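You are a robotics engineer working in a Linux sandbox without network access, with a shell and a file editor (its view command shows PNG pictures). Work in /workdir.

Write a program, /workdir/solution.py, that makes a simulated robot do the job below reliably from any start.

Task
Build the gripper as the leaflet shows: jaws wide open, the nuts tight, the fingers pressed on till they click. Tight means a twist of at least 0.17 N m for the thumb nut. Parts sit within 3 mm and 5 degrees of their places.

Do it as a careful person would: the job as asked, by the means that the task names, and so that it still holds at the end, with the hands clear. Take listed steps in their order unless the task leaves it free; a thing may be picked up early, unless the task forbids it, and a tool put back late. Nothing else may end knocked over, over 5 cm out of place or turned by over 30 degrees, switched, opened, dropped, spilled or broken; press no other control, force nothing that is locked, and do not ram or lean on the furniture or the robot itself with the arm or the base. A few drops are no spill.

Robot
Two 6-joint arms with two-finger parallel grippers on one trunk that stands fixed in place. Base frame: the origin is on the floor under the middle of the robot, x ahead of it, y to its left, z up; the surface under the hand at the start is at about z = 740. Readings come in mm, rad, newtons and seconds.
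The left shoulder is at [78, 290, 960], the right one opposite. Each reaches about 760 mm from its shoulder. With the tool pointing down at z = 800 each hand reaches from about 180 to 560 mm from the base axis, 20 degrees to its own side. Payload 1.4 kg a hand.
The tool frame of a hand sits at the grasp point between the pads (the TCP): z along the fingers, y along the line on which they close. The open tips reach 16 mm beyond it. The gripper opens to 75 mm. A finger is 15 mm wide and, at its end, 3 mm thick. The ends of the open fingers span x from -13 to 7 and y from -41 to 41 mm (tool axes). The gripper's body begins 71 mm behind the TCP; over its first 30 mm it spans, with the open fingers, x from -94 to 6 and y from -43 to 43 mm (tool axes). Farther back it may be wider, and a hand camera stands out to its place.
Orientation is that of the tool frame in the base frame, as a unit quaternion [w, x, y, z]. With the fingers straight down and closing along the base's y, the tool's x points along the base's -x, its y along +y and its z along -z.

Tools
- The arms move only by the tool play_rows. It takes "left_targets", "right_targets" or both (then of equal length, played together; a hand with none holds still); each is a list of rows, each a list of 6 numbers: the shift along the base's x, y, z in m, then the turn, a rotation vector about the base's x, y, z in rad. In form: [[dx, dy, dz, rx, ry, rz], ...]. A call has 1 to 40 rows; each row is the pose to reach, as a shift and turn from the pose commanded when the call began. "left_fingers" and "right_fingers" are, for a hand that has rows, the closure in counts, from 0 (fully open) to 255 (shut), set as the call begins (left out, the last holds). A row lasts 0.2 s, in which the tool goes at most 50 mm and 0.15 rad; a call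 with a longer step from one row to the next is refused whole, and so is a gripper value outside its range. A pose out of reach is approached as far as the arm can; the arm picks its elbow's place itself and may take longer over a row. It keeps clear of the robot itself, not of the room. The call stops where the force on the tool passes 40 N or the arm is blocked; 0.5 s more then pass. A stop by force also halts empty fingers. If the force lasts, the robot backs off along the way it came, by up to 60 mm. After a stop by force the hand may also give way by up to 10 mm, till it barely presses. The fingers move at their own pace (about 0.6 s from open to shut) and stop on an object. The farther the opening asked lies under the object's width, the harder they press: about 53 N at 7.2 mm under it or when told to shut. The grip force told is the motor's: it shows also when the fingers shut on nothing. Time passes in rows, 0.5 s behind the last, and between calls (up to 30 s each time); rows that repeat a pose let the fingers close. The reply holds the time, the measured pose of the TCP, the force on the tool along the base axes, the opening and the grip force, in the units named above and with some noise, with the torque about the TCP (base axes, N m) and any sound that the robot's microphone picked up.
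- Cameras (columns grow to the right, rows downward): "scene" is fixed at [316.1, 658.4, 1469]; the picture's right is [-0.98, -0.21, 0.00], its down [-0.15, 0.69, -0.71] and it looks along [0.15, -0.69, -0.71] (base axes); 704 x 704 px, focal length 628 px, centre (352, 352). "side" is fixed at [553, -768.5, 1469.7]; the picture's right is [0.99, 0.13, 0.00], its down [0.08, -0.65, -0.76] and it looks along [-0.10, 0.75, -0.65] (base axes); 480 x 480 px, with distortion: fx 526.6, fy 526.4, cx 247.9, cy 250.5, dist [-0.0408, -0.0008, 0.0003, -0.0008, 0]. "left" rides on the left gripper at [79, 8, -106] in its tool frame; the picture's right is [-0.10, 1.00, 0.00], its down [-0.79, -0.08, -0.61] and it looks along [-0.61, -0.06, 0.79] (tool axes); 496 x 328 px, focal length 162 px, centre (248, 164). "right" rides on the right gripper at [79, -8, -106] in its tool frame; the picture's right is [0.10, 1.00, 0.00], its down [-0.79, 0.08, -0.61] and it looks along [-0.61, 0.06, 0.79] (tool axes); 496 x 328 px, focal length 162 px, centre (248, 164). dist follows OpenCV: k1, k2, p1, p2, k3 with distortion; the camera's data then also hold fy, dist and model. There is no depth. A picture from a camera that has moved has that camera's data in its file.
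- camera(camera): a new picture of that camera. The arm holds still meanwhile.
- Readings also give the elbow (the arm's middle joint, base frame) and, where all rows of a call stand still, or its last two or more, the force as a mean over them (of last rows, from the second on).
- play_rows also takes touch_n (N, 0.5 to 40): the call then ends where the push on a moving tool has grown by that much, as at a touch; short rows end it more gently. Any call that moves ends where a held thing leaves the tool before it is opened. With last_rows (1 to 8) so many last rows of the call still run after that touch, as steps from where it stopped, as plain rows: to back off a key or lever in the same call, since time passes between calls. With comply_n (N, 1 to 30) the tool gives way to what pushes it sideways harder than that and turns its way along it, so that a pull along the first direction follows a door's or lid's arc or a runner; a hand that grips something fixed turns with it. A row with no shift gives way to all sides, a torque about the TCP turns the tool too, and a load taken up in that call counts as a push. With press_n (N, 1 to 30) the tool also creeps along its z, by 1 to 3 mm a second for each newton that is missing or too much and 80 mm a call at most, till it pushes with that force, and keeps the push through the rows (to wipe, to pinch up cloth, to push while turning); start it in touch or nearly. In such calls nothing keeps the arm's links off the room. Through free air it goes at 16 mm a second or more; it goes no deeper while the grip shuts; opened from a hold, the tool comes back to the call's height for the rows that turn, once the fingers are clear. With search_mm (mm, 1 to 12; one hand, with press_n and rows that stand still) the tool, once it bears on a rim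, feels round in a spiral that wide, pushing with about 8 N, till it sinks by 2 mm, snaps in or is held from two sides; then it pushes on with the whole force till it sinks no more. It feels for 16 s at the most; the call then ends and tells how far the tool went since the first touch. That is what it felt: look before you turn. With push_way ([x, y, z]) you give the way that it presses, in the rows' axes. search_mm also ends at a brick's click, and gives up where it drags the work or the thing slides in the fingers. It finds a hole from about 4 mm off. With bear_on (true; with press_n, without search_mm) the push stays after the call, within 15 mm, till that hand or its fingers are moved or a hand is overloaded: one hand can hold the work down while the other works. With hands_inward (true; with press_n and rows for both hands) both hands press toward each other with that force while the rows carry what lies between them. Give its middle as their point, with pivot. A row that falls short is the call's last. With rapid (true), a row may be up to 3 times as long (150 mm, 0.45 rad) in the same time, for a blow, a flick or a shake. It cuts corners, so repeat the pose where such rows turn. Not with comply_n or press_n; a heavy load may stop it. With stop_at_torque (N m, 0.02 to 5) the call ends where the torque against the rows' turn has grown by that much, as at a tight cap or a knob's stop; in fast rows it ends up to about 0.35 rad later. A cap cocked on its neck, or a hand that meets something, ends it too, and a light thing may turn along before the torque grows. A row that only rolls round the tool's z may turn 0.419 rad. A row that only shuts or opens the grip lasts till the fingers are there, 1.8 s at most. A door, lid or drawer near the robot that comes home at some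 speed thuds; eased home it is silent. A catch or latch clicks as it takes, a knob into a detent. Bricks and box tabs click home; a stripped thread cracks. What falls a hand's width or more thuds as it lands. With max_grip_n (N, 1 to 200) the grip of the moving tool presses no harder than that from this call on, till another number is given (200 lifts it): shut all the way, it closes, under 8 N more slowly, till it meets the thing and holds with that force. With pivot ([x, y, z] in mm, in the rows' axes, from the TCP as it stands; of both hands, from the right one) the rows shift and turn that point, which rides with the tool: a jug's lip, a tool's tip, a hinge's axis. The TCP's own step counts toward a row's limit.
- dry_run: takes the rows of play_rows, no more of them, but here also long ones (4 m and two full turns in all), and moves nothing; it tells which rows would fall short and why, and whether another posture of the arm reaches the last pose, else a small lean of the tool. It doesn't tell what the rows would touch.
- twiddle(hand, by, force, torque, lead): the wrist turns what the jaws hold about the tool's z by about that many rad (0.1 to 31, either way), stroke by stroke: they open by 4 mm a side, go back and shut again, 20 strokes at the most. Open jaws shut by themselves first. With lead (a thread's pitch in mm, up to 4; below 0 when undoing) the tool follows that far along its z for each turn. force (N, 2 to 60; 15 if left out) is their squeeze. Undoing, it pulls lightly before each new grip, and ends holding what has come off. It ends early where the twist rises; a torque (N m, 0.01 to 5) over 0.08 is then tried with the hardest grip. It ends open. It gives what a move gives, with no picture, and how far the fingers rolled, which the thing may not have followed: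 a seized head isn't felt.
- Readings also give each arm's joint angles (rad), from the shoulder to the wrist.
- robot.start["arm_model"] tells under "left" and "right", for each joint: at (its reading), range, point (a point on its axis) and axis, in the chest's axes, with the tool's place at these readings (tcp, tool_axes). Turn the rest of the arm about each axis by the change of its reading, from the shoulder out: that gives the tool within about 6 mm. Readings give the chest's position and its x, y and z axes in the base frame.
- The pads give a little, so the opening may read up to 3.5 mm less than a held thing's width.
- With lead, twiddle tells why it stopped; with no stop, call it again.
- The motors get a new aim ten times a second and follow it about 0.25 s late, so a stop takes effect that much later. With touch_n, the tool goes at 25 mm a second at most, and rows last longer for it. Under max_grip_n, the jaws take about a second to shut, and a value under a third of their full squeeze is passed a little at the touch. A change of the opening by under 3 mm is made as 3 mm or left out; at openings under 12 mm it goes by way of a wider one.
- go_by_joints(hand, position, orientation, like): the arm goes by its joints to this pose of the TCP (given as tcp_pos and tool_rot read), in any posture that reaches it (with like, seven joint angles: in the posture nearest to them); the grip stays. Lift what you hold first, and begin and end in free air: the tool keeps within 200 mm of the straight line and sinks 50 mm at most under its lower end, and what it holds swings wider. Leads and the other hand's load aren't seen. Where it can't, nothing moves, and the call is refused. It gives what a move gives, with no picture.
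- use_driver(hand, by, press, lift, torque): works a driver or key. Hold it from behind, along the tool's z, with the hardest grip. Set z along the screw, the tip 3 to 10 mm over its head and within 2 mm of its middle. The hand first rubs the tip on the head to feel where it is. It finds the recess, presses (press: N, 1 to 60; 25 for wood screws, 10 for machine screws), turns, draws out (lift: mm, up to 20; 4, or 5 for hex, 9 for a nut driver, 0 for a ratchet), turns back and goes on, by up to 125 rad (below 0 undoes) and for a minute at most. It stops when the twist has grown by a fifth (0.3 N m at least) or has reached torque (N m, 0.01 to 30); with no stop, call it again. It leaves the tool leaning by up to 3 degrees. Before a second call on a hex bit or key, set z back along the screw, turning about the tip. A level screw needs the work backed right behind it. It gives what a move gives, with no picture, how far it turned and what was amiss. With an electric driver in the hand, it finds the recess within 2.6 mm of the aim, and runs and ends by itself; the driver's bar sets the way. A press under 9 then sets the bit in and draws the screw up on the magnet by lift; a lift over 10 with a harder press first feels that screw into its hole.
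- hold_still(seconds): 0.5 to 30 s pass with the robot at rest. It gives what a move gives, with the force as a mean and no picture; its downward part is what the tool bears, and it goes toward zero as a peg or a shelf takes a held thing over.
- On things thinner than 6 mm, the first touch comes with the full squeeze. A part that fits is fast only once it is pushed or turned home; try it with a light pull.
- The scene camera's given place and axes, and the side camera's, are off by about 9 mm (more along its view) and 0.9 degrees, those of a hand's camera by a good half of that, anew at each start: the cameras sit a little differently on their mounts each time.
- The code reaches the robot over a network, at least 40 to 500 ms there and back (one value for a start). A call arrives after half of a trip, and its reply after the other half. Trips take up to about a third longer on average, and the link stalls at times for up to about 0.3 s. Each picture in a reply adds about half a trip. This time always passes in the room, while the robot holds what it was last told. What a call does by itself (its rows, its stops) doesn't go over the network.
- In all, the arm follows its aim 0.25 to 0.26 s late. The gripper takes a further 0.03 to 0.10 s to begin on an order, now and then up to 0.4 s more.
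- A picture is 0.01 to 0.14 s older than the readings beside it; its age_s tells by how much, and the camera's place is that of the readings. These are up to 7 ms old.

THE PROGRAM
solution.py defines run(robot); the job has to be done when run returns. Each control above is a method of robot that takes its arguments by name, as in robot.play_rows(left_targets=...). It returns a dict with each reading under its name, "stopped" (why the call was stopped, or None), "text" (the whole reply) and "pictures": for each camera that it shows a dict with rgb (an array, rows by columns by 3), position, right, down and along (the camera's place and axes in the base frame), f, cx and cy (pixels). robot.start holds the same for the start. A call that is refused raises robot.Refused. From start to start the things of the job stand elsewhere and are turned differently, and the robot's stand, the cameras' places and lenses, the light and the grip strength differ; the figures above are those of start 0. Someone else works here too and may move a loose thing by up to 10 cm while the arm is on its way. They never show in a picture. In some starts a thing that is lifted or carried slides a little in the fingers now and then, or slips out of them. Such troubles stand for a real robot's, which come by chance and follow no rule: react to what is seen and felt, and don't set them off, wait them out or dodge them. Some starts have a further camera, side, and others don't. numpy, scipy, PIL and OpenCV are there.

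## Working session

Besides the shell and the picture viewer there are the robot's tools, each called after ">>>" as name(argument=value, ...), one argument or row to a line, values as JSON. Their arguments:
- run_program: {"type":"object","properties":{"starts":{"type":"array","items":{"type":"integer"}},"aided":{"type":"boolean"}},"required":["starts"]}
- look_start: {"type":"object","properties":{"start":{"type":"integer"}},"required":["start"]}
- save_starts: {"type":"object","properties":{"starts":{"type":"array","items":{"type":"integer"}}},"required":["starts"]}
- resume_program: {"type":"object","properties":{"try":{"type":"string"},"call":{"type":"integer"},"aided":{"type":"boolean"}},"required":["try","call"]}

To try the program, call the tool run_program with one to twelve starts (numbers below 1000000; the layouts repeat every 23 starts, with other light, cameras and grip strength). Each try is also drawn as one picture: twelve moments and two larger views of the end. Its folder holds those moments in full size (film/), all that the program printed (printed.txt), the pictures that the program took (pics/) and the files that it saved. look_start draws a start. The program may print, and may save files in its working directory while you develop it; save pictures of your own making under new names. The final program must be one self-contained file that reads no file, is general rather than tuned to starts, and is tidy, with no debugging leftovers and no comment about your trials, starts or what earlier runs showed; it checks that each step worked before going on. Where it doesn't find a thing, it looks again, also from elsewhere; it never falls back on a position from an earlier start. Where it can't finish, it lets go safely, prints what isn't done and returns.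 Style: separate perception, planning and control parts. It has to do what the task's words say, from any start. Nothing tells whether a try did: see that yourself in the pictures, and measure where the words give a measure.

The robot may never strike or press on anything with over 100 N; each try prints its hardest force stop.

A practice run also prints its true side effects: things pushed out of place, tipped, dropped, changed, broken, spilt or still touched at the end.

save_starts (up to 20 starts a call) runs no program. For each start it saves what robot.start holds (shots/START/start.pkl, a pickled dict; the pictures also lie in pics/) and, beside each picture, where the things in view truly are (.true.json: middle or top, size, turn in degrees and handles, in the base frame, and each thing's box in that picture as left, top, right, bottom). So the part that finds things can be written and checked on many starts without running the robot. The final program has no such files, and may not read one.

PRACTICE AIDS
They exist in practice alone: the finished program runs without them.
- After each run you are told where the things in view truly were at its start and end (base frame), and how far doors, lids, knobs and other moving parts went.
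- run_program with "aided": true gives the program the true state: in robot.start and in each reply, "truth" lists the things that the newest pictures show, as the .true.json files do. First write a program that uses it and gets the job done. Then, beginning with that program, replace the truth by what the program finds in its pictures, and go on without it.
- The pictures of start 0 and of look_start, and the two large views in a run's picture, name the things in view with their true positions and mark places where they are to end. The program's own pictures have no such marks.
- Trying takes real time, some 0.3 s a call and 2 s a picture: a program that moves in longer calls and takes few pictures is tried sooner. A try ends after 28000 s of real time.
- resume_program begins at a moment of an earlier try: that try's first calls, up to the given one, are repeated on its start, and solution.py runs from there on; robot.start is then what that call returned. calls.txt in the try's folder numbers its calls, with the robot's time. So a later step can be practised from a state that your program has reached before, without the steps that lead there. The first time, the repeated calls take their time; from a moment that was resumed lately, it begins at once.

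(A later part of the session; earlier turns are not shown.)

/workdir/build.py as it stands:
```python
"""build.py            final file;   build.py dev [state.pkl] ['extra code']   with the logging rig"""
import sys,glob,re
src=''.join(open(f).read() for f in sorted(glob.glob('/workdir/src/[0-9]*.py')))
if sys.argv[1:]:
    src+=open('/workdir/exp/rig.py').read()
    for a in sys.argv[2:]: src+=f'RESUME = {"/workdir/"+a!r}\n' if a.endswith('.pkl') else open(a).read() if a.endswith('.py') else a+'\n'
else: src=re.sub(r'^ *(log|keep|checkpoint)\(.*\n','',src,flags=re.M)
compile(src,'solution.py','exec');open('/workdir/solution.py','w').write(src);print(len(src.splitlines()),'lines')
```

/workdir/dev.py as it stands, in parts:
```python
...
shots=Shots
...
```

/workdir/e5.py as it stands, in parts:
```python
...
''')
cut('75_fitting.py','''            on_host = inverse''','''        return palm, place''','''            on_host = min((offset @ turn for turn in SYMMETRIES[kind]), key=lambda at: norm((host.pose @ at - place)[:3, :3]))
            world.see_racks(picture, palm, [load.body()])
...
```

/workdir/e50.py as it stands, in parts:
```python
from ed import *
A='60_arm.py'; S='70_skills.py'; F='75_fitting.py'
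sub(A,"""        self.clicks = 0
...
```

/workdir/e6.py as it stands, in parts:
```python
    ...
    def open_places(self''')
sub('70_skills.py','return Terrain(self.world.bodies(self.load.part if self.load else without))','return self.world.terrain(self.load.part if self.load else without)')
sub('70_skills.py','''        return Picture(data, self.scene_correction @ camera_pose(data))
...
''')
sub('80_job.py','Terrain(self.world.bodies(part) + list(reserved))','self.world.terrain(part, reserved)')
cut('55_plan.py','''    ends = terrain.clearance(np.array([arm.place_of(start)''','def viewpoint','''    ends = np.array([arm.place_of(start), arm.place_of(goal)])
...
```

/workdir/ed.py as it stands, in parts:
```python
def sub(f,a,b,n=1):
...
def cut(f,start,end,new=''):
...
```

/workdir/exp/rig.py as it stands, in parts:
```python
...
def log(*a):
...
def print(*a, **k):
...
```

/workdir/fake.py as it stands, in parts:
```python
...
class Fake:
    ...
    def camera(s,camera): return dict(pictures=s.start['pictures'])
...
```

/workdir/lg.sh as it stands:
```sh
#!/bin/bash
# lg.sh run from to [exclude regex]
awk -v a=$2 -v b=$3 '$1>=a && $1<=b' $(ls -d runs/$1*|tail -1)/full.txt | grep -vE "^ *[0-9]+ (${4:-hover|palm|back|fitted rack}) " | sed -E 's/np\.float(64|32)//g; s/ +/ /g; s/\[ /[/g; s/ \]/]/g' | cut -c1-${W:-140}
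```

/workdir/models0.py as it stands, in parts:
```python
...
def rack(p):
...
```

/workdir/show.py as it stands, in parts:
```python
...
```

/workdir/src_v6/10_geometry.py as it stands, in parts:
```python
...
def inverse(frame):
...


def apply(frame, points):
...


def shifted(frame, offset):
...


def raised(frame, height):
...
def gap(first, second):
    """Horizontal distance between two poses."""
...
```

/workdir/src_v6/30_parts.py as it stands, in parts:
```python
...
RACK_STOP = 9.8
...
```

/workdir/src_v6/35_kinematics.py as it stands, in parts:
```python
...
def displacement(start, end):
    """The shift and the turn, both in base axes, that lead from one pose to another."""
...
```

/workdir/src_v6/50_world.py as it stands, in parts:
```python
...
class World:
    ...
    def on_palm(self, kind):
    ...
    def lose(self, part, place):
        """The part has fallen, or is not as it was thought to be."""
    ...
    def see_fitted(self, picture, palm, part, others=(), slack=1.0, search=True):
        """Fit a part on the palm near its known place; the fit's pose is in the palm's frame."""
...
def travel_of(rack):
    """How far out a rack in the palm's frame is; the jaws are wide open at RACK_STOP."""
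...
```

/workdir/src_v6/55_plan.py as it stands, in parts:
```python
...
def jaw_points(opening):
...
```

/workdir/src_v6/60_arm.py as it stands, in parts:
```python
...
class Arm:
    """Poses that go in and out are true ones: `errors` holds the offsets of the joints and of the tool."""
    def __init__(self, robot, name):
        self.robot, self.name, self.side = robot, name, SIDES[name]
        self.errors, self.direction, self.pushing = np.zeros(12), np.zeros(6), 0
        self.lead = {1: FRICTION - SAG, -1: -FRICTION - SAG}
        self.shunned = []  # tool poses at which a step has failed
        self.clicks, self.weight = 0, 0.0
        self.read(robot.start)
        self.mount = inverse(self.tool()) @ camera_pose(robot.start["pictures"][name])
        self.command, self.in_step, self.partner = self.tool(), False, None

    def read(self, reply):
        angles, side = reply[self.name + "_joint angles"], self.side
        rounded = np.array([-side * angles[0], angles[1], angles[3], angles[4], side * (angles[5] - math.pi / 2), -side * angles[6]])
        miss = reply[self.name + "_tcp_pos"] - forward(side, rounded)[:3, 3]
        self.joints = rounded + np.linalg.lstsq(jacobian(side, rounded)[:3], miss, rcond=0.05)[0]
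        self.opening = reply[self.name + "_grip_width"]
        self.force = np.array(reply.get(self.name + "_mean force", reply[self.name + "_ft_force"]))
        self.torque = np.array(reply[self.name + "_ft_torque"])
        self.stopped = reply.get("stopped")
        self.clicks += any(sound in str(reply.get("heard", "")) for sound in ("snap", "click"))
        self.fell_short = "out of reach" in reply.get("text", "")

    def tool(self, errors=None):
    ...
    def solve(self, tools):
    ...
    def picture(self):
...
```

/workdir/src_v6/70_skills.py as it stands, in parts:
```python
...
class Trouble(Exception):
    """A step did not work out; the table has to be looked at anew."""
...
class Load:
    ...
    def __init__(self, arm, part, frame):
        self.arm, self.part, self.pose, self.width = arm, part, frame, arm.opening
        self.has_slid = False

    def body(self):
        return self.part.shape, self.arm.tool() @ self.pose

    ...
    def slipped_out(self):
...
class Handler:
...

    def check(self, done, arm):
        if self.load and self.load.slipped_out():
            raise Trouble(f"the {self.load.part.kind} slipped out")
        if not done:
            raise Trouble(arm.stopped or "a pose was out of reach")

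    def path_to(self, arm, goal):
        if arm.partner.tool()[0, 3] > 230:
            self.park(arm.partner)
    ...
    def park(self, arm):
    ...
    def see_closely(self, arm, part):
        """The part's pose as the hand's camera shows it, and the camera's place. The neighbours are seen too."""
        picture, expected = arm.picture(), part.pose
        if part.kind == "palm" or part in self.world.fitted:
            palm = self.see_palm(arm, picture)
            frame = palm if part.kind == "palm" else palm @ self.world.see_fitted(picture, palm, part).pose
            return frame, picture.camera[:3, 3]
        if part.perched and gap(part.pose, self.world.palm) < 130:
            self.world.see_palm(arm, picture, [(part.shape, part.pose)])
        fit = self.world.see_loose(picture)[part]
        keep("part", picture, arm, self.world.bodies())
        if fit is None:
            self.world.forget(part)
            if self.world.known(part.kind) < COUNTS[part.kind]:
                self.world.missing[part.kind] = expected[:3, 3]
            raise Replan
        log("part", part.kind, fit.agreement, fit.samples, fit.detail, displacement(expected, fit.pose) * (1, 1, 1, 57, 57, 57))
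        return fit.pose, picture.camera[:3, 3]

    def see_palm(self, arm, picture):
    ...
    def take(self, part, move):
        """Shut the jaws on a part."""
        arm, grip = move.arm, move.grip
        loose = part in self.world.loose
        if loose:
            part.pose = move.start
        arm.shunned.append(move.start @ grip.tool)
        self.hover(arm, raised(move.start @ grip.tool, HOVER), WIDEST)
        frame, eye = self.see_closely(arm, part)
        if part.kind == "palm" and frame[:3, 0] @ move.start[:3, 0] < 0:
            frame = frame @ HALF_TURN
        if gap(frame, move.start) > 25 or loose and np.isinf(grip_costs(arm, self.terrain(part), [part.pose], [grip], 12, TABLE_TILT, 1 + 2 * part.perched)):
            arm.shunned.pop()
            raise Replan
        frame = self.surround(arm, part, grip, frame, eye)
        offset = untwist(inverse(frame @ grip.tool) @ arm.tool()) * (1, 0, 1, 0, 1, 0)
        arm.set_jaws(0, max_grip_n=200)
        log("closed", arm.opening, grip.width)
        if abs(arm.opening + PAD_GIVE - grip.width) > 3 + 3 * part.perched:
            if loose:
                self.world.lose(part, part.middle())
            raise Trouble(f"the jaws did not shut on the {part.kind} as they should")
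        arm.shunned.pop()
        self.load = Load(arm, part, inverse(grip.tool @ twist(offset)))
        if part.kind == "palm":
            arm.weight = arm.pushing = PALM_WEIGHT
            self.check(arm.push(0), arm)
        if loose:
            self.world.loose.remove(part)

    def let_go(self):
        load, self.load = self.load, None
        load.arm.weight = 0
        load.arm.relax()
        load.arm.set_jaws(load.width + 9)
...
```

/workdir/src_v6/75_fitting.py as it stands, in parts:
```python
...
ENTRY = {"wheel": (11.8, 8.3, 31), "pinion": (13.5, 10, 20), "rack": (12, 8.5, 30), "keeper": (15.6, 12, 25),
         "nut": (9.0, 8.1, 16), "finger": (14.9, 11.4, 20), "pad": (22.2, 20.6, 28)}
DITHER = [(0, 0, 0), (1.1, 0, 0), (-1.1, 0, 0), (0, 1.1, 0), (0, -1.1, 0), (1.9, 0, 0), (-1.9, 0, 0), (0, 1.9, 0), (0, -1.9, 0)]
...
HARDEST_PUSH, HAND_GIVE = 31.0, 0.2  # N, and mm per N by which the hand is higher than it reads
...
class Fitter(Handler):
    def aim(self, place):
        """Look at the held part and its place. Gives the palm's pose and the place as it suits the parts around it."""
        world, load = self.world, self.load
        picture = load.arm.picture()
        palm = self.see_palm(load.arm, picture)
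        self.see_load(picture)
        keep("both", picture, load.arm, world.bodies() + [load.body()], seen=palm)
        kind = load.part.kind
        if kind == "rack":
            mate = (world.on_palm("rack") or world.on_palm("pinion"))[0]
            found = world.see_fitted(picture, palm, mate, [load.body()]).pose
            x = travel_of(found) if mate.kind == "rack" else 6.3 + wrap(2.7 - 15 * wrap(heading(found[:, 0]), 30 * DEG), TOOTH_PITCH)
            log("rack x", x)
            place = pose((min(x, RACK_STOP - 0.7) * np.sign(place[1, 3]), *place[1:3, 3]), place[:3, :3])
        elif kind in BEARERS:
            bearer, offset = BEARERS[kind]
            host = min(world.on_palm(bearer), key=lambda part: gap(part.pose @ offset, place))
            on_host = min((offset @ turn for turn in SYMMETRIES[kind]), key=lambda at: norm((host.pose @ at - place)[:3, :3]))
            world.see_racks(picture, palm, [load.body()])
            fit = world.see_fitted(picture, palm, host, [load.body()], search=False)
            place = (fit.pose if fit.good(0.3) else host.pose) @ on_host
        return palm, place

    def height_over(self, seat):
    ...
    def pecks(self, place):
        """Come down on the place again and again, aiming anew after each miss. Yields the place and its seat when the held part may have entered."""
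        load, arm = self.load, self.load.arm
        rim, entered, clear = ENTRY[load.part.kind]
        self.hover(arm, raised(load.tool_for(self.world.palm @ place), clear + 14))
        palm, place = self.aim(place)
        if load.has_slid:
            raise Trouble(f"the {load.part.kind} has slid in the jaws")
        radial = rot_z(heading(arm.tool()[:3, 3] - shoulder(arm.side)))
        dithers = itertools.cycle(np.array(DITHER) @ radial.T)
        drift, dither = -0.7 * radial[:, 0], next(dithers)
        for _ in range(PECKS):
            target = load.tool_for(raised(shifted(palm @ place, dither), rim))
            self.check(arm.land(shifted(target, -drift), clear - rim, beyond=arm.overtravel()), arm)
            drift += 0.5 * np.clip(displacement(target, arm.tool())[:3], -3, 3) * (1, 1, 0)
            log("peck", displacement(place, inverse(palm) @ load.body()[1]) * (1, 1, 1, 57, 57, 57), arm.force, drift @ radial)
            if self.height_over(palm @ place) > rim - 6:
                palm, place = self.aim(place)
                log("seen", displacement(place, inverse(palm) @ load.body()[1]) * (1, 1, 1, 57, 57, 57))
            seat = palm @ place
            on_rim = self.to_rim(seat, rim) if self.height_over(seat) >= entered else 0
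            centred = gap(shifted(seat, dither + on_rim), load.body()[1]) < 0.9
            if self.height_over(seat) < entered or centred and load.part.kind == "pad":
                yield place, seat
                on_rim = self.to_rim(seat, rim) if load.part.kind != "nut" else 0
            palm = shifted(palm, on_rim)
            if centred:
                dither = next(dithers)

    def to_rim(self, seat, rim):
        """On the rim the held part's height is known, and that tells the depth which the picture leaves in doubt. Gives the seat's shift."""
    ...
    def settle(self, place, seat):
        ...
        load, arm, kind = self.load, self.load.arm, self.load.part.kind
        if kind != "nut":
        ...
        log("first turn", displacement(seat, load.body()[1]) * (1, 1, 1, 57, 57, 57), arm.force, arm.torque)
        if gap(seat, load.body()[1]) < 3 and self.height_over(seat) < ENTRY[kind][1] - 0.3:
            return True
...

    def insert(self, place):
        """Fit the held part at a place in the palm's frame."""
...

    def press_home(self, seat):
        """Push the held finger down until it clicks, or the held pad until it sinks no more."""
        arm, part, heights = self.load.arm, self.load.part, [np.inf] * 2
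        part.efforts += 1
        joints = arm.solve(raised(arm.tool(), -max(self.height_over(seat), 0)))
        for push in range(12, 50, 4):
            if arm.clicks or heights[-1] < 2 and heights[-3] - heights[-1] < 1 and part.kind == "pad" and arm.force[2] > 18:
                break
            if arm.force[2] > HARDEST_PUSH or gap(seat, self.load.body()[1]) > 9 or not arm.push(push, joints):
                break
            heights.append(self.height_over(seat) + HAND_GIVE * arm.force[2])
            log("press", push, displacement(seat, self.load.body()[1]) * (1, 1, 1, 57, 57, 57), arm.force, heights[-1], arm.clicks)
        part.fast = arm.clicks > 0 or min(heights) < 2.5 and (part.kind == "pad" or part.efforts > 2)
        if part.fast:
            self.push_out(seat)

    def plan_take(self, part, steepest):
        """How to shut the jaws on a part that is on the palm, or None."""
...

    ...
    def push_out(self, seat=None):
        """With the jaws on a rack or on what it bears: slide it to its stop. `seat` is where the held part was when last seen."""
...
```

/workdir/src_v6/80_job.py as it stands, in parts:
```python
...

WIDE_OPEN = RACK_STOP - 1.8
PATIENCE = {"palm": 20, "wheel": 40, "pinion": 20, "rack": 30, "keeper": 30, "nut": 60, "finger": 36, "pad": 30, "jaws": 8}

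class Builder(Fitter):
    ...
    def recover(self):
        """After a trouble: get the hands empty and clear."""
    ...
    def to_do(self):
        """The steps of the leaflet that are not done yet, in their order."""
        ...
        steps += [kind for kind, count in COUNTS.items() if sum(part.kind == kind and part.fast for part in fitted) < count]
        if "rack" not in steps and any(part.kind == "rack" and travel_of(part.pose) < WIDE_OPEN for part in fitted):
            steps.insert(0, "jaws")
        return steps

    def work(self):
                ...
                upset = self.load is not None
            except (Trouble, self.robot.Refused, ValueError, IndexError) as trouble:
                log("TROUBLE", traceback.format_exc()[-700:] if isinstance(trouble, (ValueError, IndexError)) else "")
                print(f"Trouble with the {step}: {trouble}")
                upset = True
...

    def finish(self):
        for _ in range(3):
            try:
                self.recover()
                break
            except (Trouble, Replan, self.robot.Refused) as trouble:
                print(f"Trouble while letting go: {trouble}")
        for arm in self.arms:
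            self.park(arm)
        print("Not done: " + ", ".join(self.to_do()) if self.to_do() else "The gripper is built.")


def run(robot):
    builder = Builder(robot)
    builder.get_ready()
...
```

```bash
cd /workdir && cat runs/02[0-3]_*/full.txt | grep -E "^ *[0-9]+ call " | awk '{$1="";$3="";print}' | sed -E 's/[0-9.]+/N/g' | cut -c1-110 | sort | uniq -c | sort -rn | head; python3 - <<'EOF'
import pickle
L=pickle.load(open('/workdir/runs/023_start96/log.pkl','rb'))['log']
c=[c for c in L if c['name']=='camera'][20];print(list(c['o']),c['o'].get('text'))
print([c['o']['text'][:260] for c in L if c['o'].get('heard')=='pop'])
EOF
for r in 92 94 101 104 113; do echo "## $r"; grep -E -B3 "PRINT Trouble" runs/023_start$r/full.txt | grep -v "TROUBLE\|^--" | sed -E 's/ +/ /g' | cut -c1-100; done
```

```text
     65  call  play_rows {'heard': 'snap'}
      2  call  play_rows {'heard': 'thud, thud'}
      1  call  play_rows {'the right forearm leant on something, up to N N': ''}
      1  call  play_rows {'the left forearm leant on something, up to N N': ''}
      1  call  play_rows {'heard': 'pop'}
['stopped', 'text', 'taken'] taken
['time_s: 1799.3\nleft_tcp_pos: [286.6, -31.5, 850.0]\nleft_tool_rot: [0.033, 0.509, 0.859, -0.034]\nleft_ft_force: [0.1, -0.7, 9.3]\nleft_ft_torque: [0.07, 0.01, 0.01]\nleft_grip_width: 19.0\nleft_finger_force: 56.4\nleft_joint angles: [0.969, 0.667, 0.0, 1.443, 0.944']
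## 92
1423 closed 15.2 16
1426 STOP 574 play_rows stopped in row 8 (left hand): the held thing left the tool; the commanded po
1426 PRINT Trouble with the finger: the finger slipped out
1576 rack 0.85 224 10.12
1576 fitted rack 0.83 167 0.48 0.92 [-0. 0.35 0.1 -0.02 -0.06 -0.06]
1576 PRINT Trouble with the finger: the finger has slid in the jaws
## 94
 334 closed 9.4 9.6
 336 STOP 166 play_rows stopped in row 1 (left hand): the held thing left the tool; the commanded po
 336 PRINT Trouble with the rack: the rack slipped out
## 101
 524 closed 9.2 9.6
 528 STOP 197 play_rows stopped in row 8 (right hand): the held thing left the tool; the commanded p
 528 PRINT Trouble with the rack: the rack slipped out
 696 closed 22.8 24
 702 STOP 262 play_rows stopped in row 19 (right hand): the held thing left the tool; the commanded 
 702 PRINT Trouble with the nut: the nut slipped out
## 104
 357 fitted pinion 0.92 256 0.85 0.99 [-0.05 -0.07 0. 0. -0.01 0.13]
 357 rack x 8.44
 357 PRINT Trouble with the rack: the rack has slid in the jaws
 501 lowered 6 [ 0.4 -0.4 7.6 0.1 -0.1 -0. ] [ 1.1 3. 13.5]
 502 lowered 11 [ 0.7 -1. 6.5 -0.1 -0.3 0. ] [-1.8 -0.7 16.4]
 502 PRINT Trouble with the keeper: the keeper did not enter
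1112 pic 111 both
1112 seen [ 0.3 -1.5 8.2 -0.5 0.1 -0. ]
1112 PRINT Trouble with the nut: the nut did not enter
## 113
1724 slid? 0.97 152 [ 4.4 -0.1 1.6 0.1 4.2 -0.1]
1724 pic 104 load
1724 PRINT Trouble with the finger: the finger has slid in the jaws
```

```bash
cd /workdir && W=100 ./lg.sh 023_start104 440 545 "hover|palm|back|rack|pic|--|load|landed|closed|fitted (finger|rack)" | cut -c1-90; python3 t66.py keeper 022 023 | cut -c1-150; python3 t66.py nut 023 | cut -c1-230
```

```text
 444 part keeper 0.96 192 1.0 [9. -4.2 -1. 0.2 0. 0.]
 461 peck [0.4 0.2 8.1 -0.1 -0. -0.1] [0.4 -0.1 2.4] [-0.49 0.09 0.]
 462 lowered 6 [0.6 0.5 6.2 0.1 -0.2 0.] [0.7 3.2 12.5]
 464 lowered 11 [0.9 -0. 5.3 -0.2 -0.5 0.] [-0.8 0.3 16.1]
 467 peck [2. 0. 14.3 -0. -0.3 -0.1] [0.5 1.1 6.5] [-0.03 0.17 0.]
 467 seen [1.3 -0.2 15. -0.6 0.4 -0.1]
 470 peck [-0.2 0.5 9. -0. -0.1 -0.] [-0.2 -0.1 2.8] [0.36 0.32 0.]
 472 lowered 6 [-0.1 -0.1 7.4 0.1 -0.2 -0.] [0.7 2.7 13.7]
 473 lowered 11 [0.6 -0.9 6.3 -0.3 -0.5 0.1] [0.1 2.7 17.8]
 477 peck [-0.4 0.9 8.8 -0.2 0. -0.1] [-0.3 -0.9 1.5] [0.11 0.16 0.]
 478 lowered 6 [-0.5 -0.2 7.2 -0. -0.1 -0.1] [0.1 2.8 12.3]
 480 lowered 11 [-0.2 -0.7 6.4 -0.3 -0.4 -0.1] [0.4 2.5 17.2]
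 483 peck [0.3 -0.9 15.6 -0. -0.2 0.] [0.5 1.1 7.3] [0.27 0.17 0.]
 483 seen [0.7 -0.8 15.2 -0.1 -0.1 0.]
 486 peck [2.1 -0.4 15.6 -0. -0.1 -0.1] [0.9 0.4 6.6] [0.34 -0.07 0.]
 486 seen [2. -0.7 15.3 -0. -0. -0.1]
 490 peck [-2.1 0.8 15.3 -0. -0.1 0.] [1.9 2.5 8.2] [0.2 0.11 0.]
 490 seen [-2. 0.9 16.1 0.6 -0.3 0.1]
 493 peck [0.7 1.9 15.8 -0. -0.1 -0.1] [1.3 0.4 5.7] [0.46 0.08 0.]
 493 seen [0.4 1.7 16.1 -0.1 -0.1 -0.]
 496 peck [0.1 -1.4 15.7 0. -0.1 -0.] [1.2 0.5 6.6] [0.58 0.31 0.]
 496 seen [-0.1 -1.5 15.8 -0.1 0. -0.]
 500 peck [0.1 -0.1 9. 0.1 -0.1 -0.] [-0.3 0.8 4.] [0.61 0.22 0.]
 501 lowered 6 [0.4 -0.4 7.6 0.1 -0.1 -0.] [1.1 3. 13.5]
 502 lowered 11 [0.7 -1. 6.5 -0.1 -0.3 0.] [-1.8 -0.7 16.4]
 502 TROUBLE 
 502 PRINT Trouble with the keeper: the keeper did not enter
 519 found keeper 0 [438.6 -296.8 743.] 0
 519 found pad 0 [518.2 -571.5 753.8] 0
 519 inventory {'wheel': 0, 'pinion': 0, 'rack': 0, 'keeper': 2, 'nut': 4, 'finger': 2, 'p
 519 == keeper right 3.01 tilt [0, 0] 31 [438.6 -296.8 740.] [386.2 -2.4 764.7]
 523 part keeper 0.93 146 1.0 [-0.17 0.01 -0.95 0.01 0.27 0.09]
 537 peck [-0.2 -0.2 7. -0.1 0.2 0.1] [-0.1 -0.7 1.3] [-0.77 -0.12 0.]
 538 lowered 6 [-0.6 -1.2 -0.3 -0.3 0.1 0.1] [-0.3 0.3 8.8]
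 544 fitted keeper 0.97 158 0.97 1.0 [-0.52 -0. 0.98 0.27 0.44 0.17]
022_start72 | p6 L1 | p7 L0
022_start76 | p15 15.4@1.3 p15 15.8@2.2 p16 15.6@1.2 p15 15.8@2.4 p8 L2 | p7 L1
022_start79 | p13 15.0@2.1 p8 L2 | p15 16.8@1.7 17.6@1.4 p9 L1
022_start80 | p5 L1 | p15 15.2@1.4 p6 L0
022_start83 | p7 L-0 | p16 15.8@1.3 p6 L2
022_start84 | p15 16.0@0.6 16.6@1.5 p5 L2 | p6 L-1
022_start85 | p7 L2 | p4 L0
022_start86 | p16 16.5@1.5 p7 L0 | p8 L0
022_start87 | p9 L1 | p8 L-0
022_start88 | p15 15.6@1.2 p8 L2 | p16 16.0@2.5 p16 15.9@1.0 p16 16.1@0.9 p8 L3 L3 p10 10.0@1.1 L4 L3 p8 L4 L3 15.7@3.6 p8 L3 L2 p15 16.0@1.5 p8 L4 L3
022_start89 | p7 L2 | p7 L1
022_start91 | p14 15.1@1.7 p8 L2 | p16 16.3@1.0 p7 L0
023_start100 | p7 L1 | p8 L-0
023_start101 | p7 L2 | p16 16.4@2.5 p7 L1
023_start104 | p8 L6 L5 p14 15.0@1.3 p9 L7 L6 p9 L7 L6 p16 15.2@1.1 p16 15.3@2.1 p15 16.1@2.2 p16 16.1@1.7 p16 15.8@1.5 p9 L8 L6 | p7 L-0 | p6 L-0
023_start105 | p7 L1 | 16.8@0.9 p6 L2
023_start111 | p7 L1 | p6 L1
023_start113 | p8 L0 | p15 15.3@2.1 p6 L0
023_start92 | p7 L1 | 17.6@2.2 p8 L1
023_start93 | p15 16.2@0.6 p7 L0 | p16 15.8@1.0 p15 15.7@0.8 p16 15.9@0.7 p6 L0
023_start94 | p15 15.9@0.8 p8 L0 | p7 L1
023_start96 | p15 16.4@1.2 p7 L1 | p8 L0
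023_start97 | p8 L2 | p7 L1
023_start98 | p7 L1 | p15 15.6@1.1 p7 L-0
023_start100 | p7 6.9@0.5 | p7 7.3@0.9 | p10 10.4@0.3 p7 7.4@1.7 | p7 6.9@0.5
023_start101 | p6 6.4@0.3 | p10 10.1@1.6 p6 7.1@1.4 | 18.9@1.7 8.5@1.0 p6 5.4@1.1 | p10 10.5@0.5 p10 10.3@2.1 p10 10.7@4.9 p7 7.3@1.7
023_start104 | p5 5.1@0.3 | p11 11.0@1.0 p7 8.1@2.1 p12 10.6@4.0 p7 7.9@2.0 | p11 12.1@0.6 p7 8.8@2.0 p12 11.7@2.1 p7 8.6@1.8 p11 11.5@1.6 p7 8.3@1.6 p11 11.4@1.4 p7 8.3@1.6 p12 11.4@2.4 p7 8.2@1.5 | p7 7.5@0.9 | p10 10.6@0
023_start105 | p6 7.0@0.2 | p9 9.6@1.3 p6 6.5@0.4 | p7 7.3@1.0 | p6 6.6@0.7
023_start111 | p7 6.3@0.1 | p5 6.4@0.4 | p7 6.4@0.4 | p7 6.2@0.4
023_start113 | p7 7.2@0.5 | p6 6.7@0.5 | p10 11.0@0.6 p7 7.9@1.8 | p7 7.0@0.7
023_start92 | p7 7.4@0.7 | p10 9.6@1.8 p6 6.5@0.7 | p7 6.0@0.4 | p7 7.3@0.3
023_start93 | p10 10.2@2.8 p7 7.3@1.5 | p6 4.8@0.3 | p6 6.3@0.4 | p9 10.4@0.6 p7 7.7@1.8
023_start94 | p6 5.6@0.6 | p6 5.6@0.7 | p10 9.6@1.3 p6 6.4@0.4 | p7 6.6@0.5
023_start96 | p10 10.3@1.4 p6 7.4@1.6 | p6 7.0@0.8 | p7 7.1@0.5 | p7 7.8@1.7
023_start97 | p7 6.8@0.6 | p9 9.5@1.5 p6 6.6@0.6 | p10 10.3@2.4 p7 7.2@0.6 | p6 6.4@0.1
023_start98 | p10 10.6@0.2 p10 10.5@5.8 p7 7.1@1.7 | p7 7.6@0.5 | p7 7.5@0.6 | p6 5.7@0.6
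```

```bash
cd /workdir && W=120 ./lg.sh 023_start104 430 468 "hover|palm|back|--|rack" | grep -E "==|landed|closed|load|pic" ; python3 - <<'EOF'
from dev import *
S=shots('023_start104')
for i,s in enumerate(S.S):
    if s['tag']=='both' and 450<s['time']<540 :
        k,f=s['bodies'][-1];t=s['hand'][2];pal=s['bodies'][0][1]
        g=inverse(f)@t
        print(i,round(s['time']),'tool in keeper',g[:3,3],'tips low',apply(g,jaw_points(31))[:,2].min().round(1),'keeper in palm',(inverse(pal)@f)[:3,3])
EOF
python3 show.py 023_start104 42 43 z=2.2 box=110,60,400,260 >/dev/null
```

```text
 431 pic 62 verify
 431 == keeper right 2.34 tilt [5, 5] 31 [560.1 -102.4 749.] [306.7 44.8 764.7]
 444 pic 63 part
 448 landed [-0.22 -0.52 -0.74] [-0.58 -0.22 0.69] [0.8 -0.1 0.6]
 449 closed 29.8 31
 458 load 0.88 116 0.77 [1. -0.1 -4.4 0. -0.5 -0.3]
 458 pic 64 both
 467 load 0.85 116 0.83 [0.44 -0.02 -0.83 0. 0.4 -0.05]
 467 pic 65 both
64 458 tool in keeper [-1.597 -0.116  8.145] tips low -7.7 keeper in palm [-0.541 46.169 67.917]
65 467 tool in keeper [-1.892 -0.139  7.283] tips low -8.6 keeper in palm [ 0.908 46.67  40.207]
66 483 tool in keeper [-1.977 -0.157  7.106] tips low -8.7 keeper in palm [ 0.054 45.894 40.638]
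67 486 tool in keeper [-1.986 -0.157  7.01 ] tips low -8.8 keeper in palm [ 1.566 46.233 40.948]
68 490 tool in keeper [-1.944 -0.173  7.058] tips low -8.8 keeper in palm [-2.307 47.656 40.738]
69 493 tool in keeper [-1.94  -0.178  7.074] tips low -8.8 keeper in palm [ 0.219 48.566 40.811]
70 496 tool in keeper [-1.974 -0.183  7.057] tips low -8.8 keeper in palm [-0.268 45.454 40.747]
73 533 tool in keeper [-0.471  0.148 15.498] tips low -0.1 keeper in palm [ -0.671 -46.438  64.277]
```

View /workdir/v/a.png

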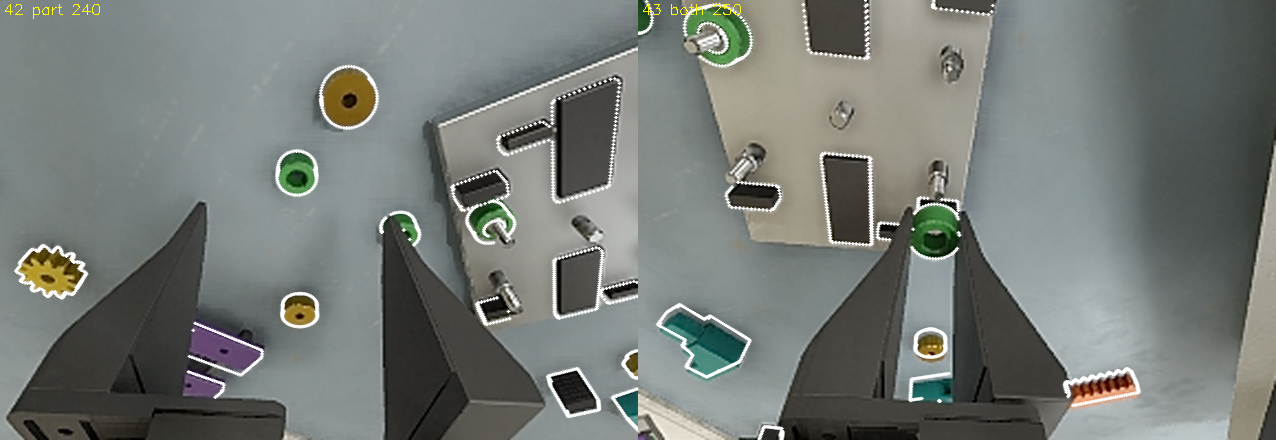

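```bash
cd /workdir && python3 - <<'EOF'
from ed import *
# a finger that pops
sub('60_arm.py','''        self.clicks, self.weight = 0, 0.0
''','''        self.clicks, self.popped, self.weight = 0, False, 0.0
''')
sub('60_arm.py','''        self.clicks += any(sound in str(reply.get("heard", "")) for sound in ("snap", "click"))
''','''        for sound in str(reply.get("heard", "")).split(","):
            clicked = "snap" in sound or "click" in sound
            self.clicks, self.popped = self.clicks + clicked, "pop" in sound or self.popped and not clicked
''')
sub('70_skills.py','''    def check(self, done, arm):
        if self.load and self.load.slipped_out():
''','''    def check(self, done, arm):
        if arm.popped:
            arm.popped = False
            for finger in sorted(self.world.on_palm("finger"), key=lambda finger: gap(self.world.palm @ finger.pose, arm.tool()))[:1]:
                finger.fast, finger.efforts = False, 0
                raise Trouble("a finger has come off its catch")
        if self.load and self.load.slipped_out():
''')
sub('70_skills.py','''        if part.kind == "palm" or part in self.world.fitted:
            palm = self.see_palm(arm, picture)
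            frame = palm if part.kind == "palm" else palm @ self.world.see_fitted(picture, palm, part).pose
            return frame, picture.camera[:3, 3]
''','''        if part.kind == "palm":
            return self.see_palm(arm, picture), picture.camera[:3, 3]
        if part in self.world.fitted:
            palm = self.see_palm(arm, picture)
            fit = self.world.see_fitted(picture, palm, part)
            if fit.share > 0.3 and fit.likeness < 0.15:
                self.world.lose(part, (palm @ part.pose)[:3, 3])
                raise Trouble(f"the {part.kind} is not at its place")
            return palm @ fit.pose, picture.camera[:3, 3]
''')
# entry heights
sub('75_fitting.py','"pad": (22.2, 20.6, 28)','"pad": (22.2, 21.6, 28)')
sub('75_fitting.py','''        rim, entered, clear = ENTRY[load.part.kind]
''','''        kind = load.part.kind
        rim, load.entry, clear = ENTRY[kind]
''')
sub('75_fitting.py','''            raise Trouble(f"the {load.part.kind} has slid in the jaws")
        radial''','''            raise Trouble(f"the {kind} has slid in the jaws")
        radial''')
sub('75_fitting.py','''            seat = palm @ place
            on_rim = self.to_rim(seat, rim) if self.height_over(seat) >= entered else 0
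            centred = gap(shifted(seat, dither + on_rim), load.body()[1]) < 0.9
            if self.height_over(seat) < entered or centred and load.part.kind == "pad":
                yield place, seat
                on_rim = self.to_rim(seat, rim) if load.part.kind != "nut" else 0
''','''            seat = palm @ place
            entered = self.height_over(seat) < load.entry
            on_rim = self.to_rim(seat, rim) * (not entered)
            centred = gap(shifted(seat, dither + on_rim), load.body()[1]) < 0.9
            if entered or centred and kind == "pad":
                yield place, seat
                on_rim = self.to_rim(seat, rim) * (kind != "nut")
            elif kind == "nut":  # it sinks so little into its mouth that the picture's error of depth counts
                load.entry = max(load.entry, ENTRY[kind][1] + min(on_rim[2], 1.2))
''')
sub('75_fitting.py','self.height_over(seat) < ENTRY[kind][1] - 0.3','self.height_over(seat) < load.entry - 0.3')
sub('70_skills.py','''        self.has_slid = False

    def body''','''        self.has_slid = False
        self.entry = 0.0  # the height over its seat under which it has entered

    def body''')
# jaws
sub('80_job.py','''        if "rack" not in steps and any(part.kind == "rack" and travel_of(part.pose) < WIDE_OPEN for part in fitted):
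            steps.insert(0, "jaws")
''','''        travels = [travel_of(rack.pose) for rack in self.world.on_palm("rack")]
        if "rack" not in steps and (np.mean(travels) < RACK_STOP - 1.7 or min(travels) < RACK_STOP - 2.4):
            steps.insert(0, "jaws")
''')
sub('80_job.py','WIDE_OPEN = RACK_STOP - 1.8\n','')
EOF
cat src/10_geometry.py | sed -n 1,96p; sed -n 1,20p src/20_shape.py
```

```text
import itertools
import math

import cv2
import numpy as np
from scipy.linalg import block_diag
from scipy.spatial.transform import Rotation

# ======================================================================================
# Geometry: poses are 4x4 matrices, lengths are in mm, angles in rad.
# ======================================================================================

TABLE_Z = 740.0
UP = np.array([0.0, 0.0, 1.0])
DEG = math.pi / 180
norm = np.linalg.norm


def rot_x(a):
    c, s = math.cos(a), math.sin(a)
    return np.array([[1, 0, 0], [0, c, -s], [0, s, c]])


def rot_y(a):
    c, s = math.cos(a), math.sin(a)
    return np.array([[c, 0, s], [0, 1, 0], [-s, 0, c]])


def rot_z(a):
    c, s = math.cos(a), math.sin(a)
    return np.array([[c, -s, 0], [s, c, 0], [0, 0, 1]])


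def rot_exp(vector):
    return cv2.Rodrigues(np.asarray(vector, float))[0]


def rot_log(matrix):
    return Rotation.from_matrix(matrix).as_rotvec()


def pose(position=(0, 0, 0), rotation=None):
    result = np.eye(4)
    result[:3, 3] = position
    if rotation is not None:
        result[:3, :3] = rotation
    return result


def inverse(frame):
    return pose(-frame[:3, :3].T @ frame[:3, 3], frame[:3, :3].T)


def apply(frame, points):
    return np.asarray(points, float) @ frame[:3, :3].T + frame[:3, 3]


def shifted(frame, offset):
    return pose(frame[:3, 3] + offset, frame[:3, :3])


def raised(frame, height):
    return shifted(frame, UP * height)


def twist(vector):
    """The pose made of a shift (first three numbers) and a rotation vector."""
    return pose(vector[:3], rot_exp(vector[3:]))


def untwist(frame):
    return np.r_[frame[:3, 3], rot_log(frame[:3, :3])]


def blend(start, end, share):
    turn = rot_log(end[:3, :3] @ start[:3, :3].T)
    return pose(start[:3, 3] + (end[:3, 3] - start[:3, 3]) * share, rot_exp(turn * share) @ start[:3, :3])


def heading(vector):
    return math.atan2(vector[1], vector[0])


def wrap(angle, period=2 * math.pi):
    return (angle + period / 2) % period - period / 2


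def gap(first, second):
    """Horizontal distance between two poses."""
    return norm(first[:2, 3] - second[:2, 3])


def ramp(value, low, high):
    return np.clip((value - low) / (high - low), 0, 1)


# ======================================================================================
# Shapes: unions of prisms and upright cylinders that can be ray-cast and outlined.
# ======================================================================================

MATERIALS = ("table", "steel", "plate", "gripper", "dark", "green", "yellow", "brass", "orange", "purple", "teal")
MATERIAL = {name: index for index, name in enumerate(MATERIALS)}
MAX_PLANES = 8


class Shape:
    def __init__(self, material, spacing=1.5):
        self.material, self.spacing = material, spacing
        self._prisms, self._cylinders, self._edges = [], [], []
        self.solids = []

    def _count(self, length, spacing):
        return max(1, int(length / spacing + 0.377))

    def _add_edge(self, start, end, material):
        length = norm(end - start)
```

```bash
cd /workdir && python3 - <<'EOF'
from ed import *
cut('75_fitting.py','    def press_home(self, seat):','    def plan_take','''    def press_home(self, seat):
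        """Push the held finger down until it clicks, or the held pad until it sinks no more."""
        arm, part, heights = self.load.arm, self.load.part, [np.inf] * 2
        part.efforts += 1
        joints = arm.solve(raised(arm.tool(), -max(self.height_over(seat), 0)))
        for push in range(12, 50, 4):
            home = arm.clicks if part.kind == "finger" else heights[-1] < 2 and heights[-3] - heights[-1] < 1 and arm.force[2] > 18
            if home or arm.force[2] > HARDEST_PUSH or gap(seat, self.load.body()[1]) > 9 or not arm.push(push, joints):
                break
            heights.append(self.height_over(seat) + HAND_GIVE * arm.force[2])
            log("press", push, displacement(seat, self.load.body()[1]) * (1, 1, 1, 57, 57, 57), arm.force, heights[-1], arm.clicks)
        down = min(heights) < 2.5
        part.fast = down if part.kind == "pad" else arm.clicks > 0 or down and part.efforts > 2
        if part.fast:
            self.push_out(seat)

''')
cut('80_job.py','    def finish(self):','def run(robot)','''    def finish(self):
        """Empty the hands, take them out of the way and tell how it stands."""
        for _ in range(4):
            try:
                self.recover()
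                for arm in self.arms:
                    self.park(arm)
                break
            except Exception as trouble:
                print(f"Trouble while letting go: {trouble!r}")
        print("Not done: " + ", ".join(self.to_do()) if self.to_do() else "The gripper is built.")


''')
sub('80_job.py','''            except (Trouble, self.robot.Refused, ValueError, IndexError) as trouble:
                log("TROUBLE", traceback.format_exc()[-700:] if isinstance(trouble, (ValueError, IndexError)) else "")
''','''            except Exception as trouble:  # whatever it is, the hands are emptied and the step is begun anew
                log("TROUBLE", "" if isinstance(trouble, Trouble) else traceback.format_exc()[-700:])
''')
EOF
grep -E "checkpoint" runs/023_start96/full.txt | tail -4
cat > exp/x_pop.py <<'EOF'
Arm.popped=False
_work=Builder.work
def work(self):
    for f in self.world.on_palm("finger"): f.fast,f.efforts=False,0
    _work(self)
Builder.work=work
EOF
```

```text
1768 -- checkpoint 676 ['pad'] cpu 100
1775 -- checkpoint 678 ['pad'] cpu 102
1838 -- checkpoint 710 ['pad'] cpu 108
1854 -- checkpoint 718 ['pad'] cpu 108
```

```bash
cd /workdir && python3 build.py dev runs/023_start96/states/718.pkl exp/x_pop.py 'LIMIT[:]=3600,14'
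```

```text
2604 lines
```

>>> resume_program(
  try="023_start96",
  call=718,
)

```text
start 96: the program ran to its end; ended at 2072 s after 116 calls; force stops 0; side effects: none; picture: runs/024_start96/film.png
truly, at the start (base frame, mm): gripper palm middle [503.0, 34.0, 760.0], turned 7.0 degrees; pinion middle [408.0, -321.0, 746.0], turned 151.0 degrees; toothed rack middle [496.0, 528.0, 757.0], turned -168.0 degrees; finger pad middle [621.0, 294.0, 753.0], turned 85.0 degrees; keeper strip middle [564.0, -131.0, 752.0], turned -92.0 degrees; toothed rack middle [316.0, 369.0, 757.0], turned 101.0 degrees; finger pad middle [452.0, 226.0, 753.0], turned -16.0 degrees; keeper strip middle [626.0, -133.0, 752.0], turned -92.0 degrees; guide wheel middle [394.0, -78.0, 746.0], turned 3.0 degrees; guide wheel middle [429.0, -131.0, 746.0], turned -64.0 degrees; guide wheel middle [439.0, -180.0, 746.0], turned -13.0 degrees; guide wheel middle [483.0, -176.0, 746.0], turned 95.0 degrees; gripper finger middle [530.0, 264.0, 750.0], turned 4.0 degrees; gripper finger middle [656.0, 117.0, 750.0], turned 25.0 degrees; thumb nut middle [501.0, -260.0, 747.0], turned 50.0 degrees; thumb nut middle [667.0, 206.0, 747.0], turned -127.0 degrees
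truly, at the end (base frame, mm): gripper palm middle [333.0, -2.0, 760.0], turned -150.0 degrees; pinion middle [333.0, -2.0, 758.0], turned -150.0 degrees; toothed rack middle [337.0, -28.0, 770.0], turned 30.0 degrees; finger pad middle [285.0, -30.0, 824.0], turned -150.0 degrees; keeper strip middle [356.0, -42.0, 768.0], turned 30.0 degrees; toothed rack middle [329.0, 24.0, 770.0], turned -150.0 degrees; finger pad middle [381.0, 26.0, 824.0], turned 30.0 degrees; keeper strip middle [310.0, 38.0, 768.0], turned -150.0 degrees; guide wheel middle [334.0, 52.0, 758.0], turned 19.0 degrees; guide wheel middle [287.0, 25.0, 758.0], turned -38.0 degrees; guide wheel middle [333.0, -56.0, 758.0], turned 21.0 degrees; guide wheel middle [380.0, -29.0, 758.0], turned 113.0 degrees; gripper finger middle [291.0, -41.0, 803.0], turned 30.0 degrees; gripper finger middle [375.0, 36.0, 803.0], turned -150.0 degrees; thumb nut middle [287.0, 25.0, 778.0], turned 175.0 degrees; thumb nut middle [334.0, 52.0, 778.0], turned -73.0 degrees
The gripper is built.
```

```bash
cd /workdir && W=90 ./lg.sh 024_start96 0 9999 "hover|palm|back|pic|--|rack|load|fitted rack" | awk '/ press /{n++; last=$0; next} {if(n){print "   ("n" presses) " last; n=0}; print}' | cut -c1-100 | head -50
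```

```text
1859 fitted finger 0.88 139 1.0 1.0 [-0.19 -0.49 0.51 0.06 0.43 -0.14]
1863 landed [0.33 -0.49 0.66] [-0.59 0.04 -0.67] [-0.4 0.5 0.6]
1865 closed 19.4 20
1866 lowered 6 [-1.2 0.2 -0.6 -0.3 0.7 -1.2] [-0.7 -0.4 8.9]
   (2 presses) 1869 press 16 [-0.8 0.7 -1.5 -0.2 0.8 -1.1] [-0.1 -1.2 13.8] 1.3 0
1870 call 726 play_rows {'heard': 'snap'}
   (1 presses) 1870 press 20 [-0.8 0.6 -1.7 -0.2 0.5 -1.2] [0.3 -0.9 13.3] 0.92 1
1874 push out 7.17
1882 fitted finger 0.96 209 1.0 0.98 [0.2 0. 2.1 -0.3 -0. -0.]
1886 fitted finger 0.99 149 0.63 0.97 [0.59 -0.88 -0.13 0.43 0.23 -0.44]
1890 landed [0.44 -0.95 0.64] [-1.1 -0.1 -0.6] [-0.6 0.1 1.]
1891 closed 19.4 20
1893 lowered 6 [-0.6 1. -0.5 -0.5 -0.5 -1.3] [-0.6 -0.1 4.9]
   (9 presses) 1906 press 44 [-5.6 3.4 -9.4 0.1 0.7 -1.4] [-0.4 -1.2 33.1] -2.78 0
1908 STOP 749 play_rows stopped in row 3 (left hand): the arm was blocked; the commanded p
1914 fitted finger 0.95 150 0.63 0.97 [-0.4 -1.1 0.4 0.1 0.2 -0.9]
1919 fitted finger 0.97 149 0.62 0.98 [-0.41 -0.69 -0.13 0.29 0.73 -0.4]
1922 landed [0.33 -0.24 0.01] [-0.37 0.18 -0.01] [-0.7 -0.3 0.9]
1924 closed 19.4 20
1925 lowered 6 [-0.7 1. -0.6 -0.2 -0.8 -1.3] [-0.6 0.8 3.6]
   (7 presses) 1936 press 36 [-5.7 3. -9.6 0.6 0.6 -1.4] [-0.9 0.2 32.5] -3.13 0
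1944 fitted finger 0.89 185 0.75 0.82 [-0.5 -0.7 0.4 2.4 0.5 -1.1]
1960 fitted finger 0.69 158 0.16 0.82 [-0.81 -0.27 0.08 0.05 -0.37 0.59]
1963 landed [0.5 1.1 1.7] [-0.7 -1. -1.7] [0. 0.5 0.4]
1965 closed 19.4 20
1966 lowered 6 [0.39 -0.12 -0.21 0.09 0.19 -0.74] [0.2 1.2 9.6]
   (7 presses) 1977 press 36 [-4. -1.7 -7.3 -0.4 1.3 -0.7] [-0.3 0.6 28.7] -1.52 0
1978 STOP 788 play_rows stopped in row 4 (right hand): the arm was blocked; the commanded 
1980 push out 10.26
1987 fitted finger 0.66 199 0.38 0.49 [-3.7 0. 0.1 -0.1 -0.7 -0.]
2004 fitted finger 0.97 200 1.0 0.99 [-0.34 -0.31 0.33 0.2 -0.3 -0.06]
2008 landed [0.38 -0.6 0.92] [-0.71 0.03 -0.93] [-0.6 -0.1 1.3]
2009 closed 19.4 20
2011 push out 7.03
2019 fitted finger 1.0 209 1.0 0.99 [0.1 0.2 2.4 -0.1 0.3 -0.4]
2019 == pad left 0.36 tilt [0, 0] 24 [438.7 304.4 740.] [282.9 -32.2 810.2]
2025 part pad 1.0 126 0.0 [-0.3 0.9 -1.3 -0.1 0. 0.7]
2029 landed [-1.7 -0.2 0.] [0.1 -1.7 -0.] [-2.8 -1.8 7.6]
2030 closed 22.1 24
2039 fitted finger 0.98 167 0.97 1.0 [-0.09 -0.53 0.43 0. -0.21 0.47]
2043 peck [-0.6 1.4 14. 0.4 0.6 -0.] [0.8 -0.3 0.7] [-1.4 -0.2 0.]
2045 lowered 6 [-1.4 1.1 0.1 0.2 0.3 -0.2] [-0.4 0.7 6.6]
   (5 presses) 2052 press 28 [-1.6 3.9 -2.9 0.5 -0.1 -0.2] [-0.9 -0.2 23.3] 1.77 0
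2056 push out 10.22
2063 fitted pad 0.81 124 1.0 0.93 [0.1 -1.2 -0.7 -0.7 0.5 0.]
2072 PRINT The gripper is built.
```

```bash
cd /workdir && python3 build.py && python3 undef.py; python3 build.py dev 'LIMIT[:]=4000,16' && rm -rf src_v7 && cp -r src src_v7
```

```text
2487 lines
undefined set()
attrs {'SIZE', 'ORIGIN'}
unused {'__len__', 'run', '_'}
2597 lines
```

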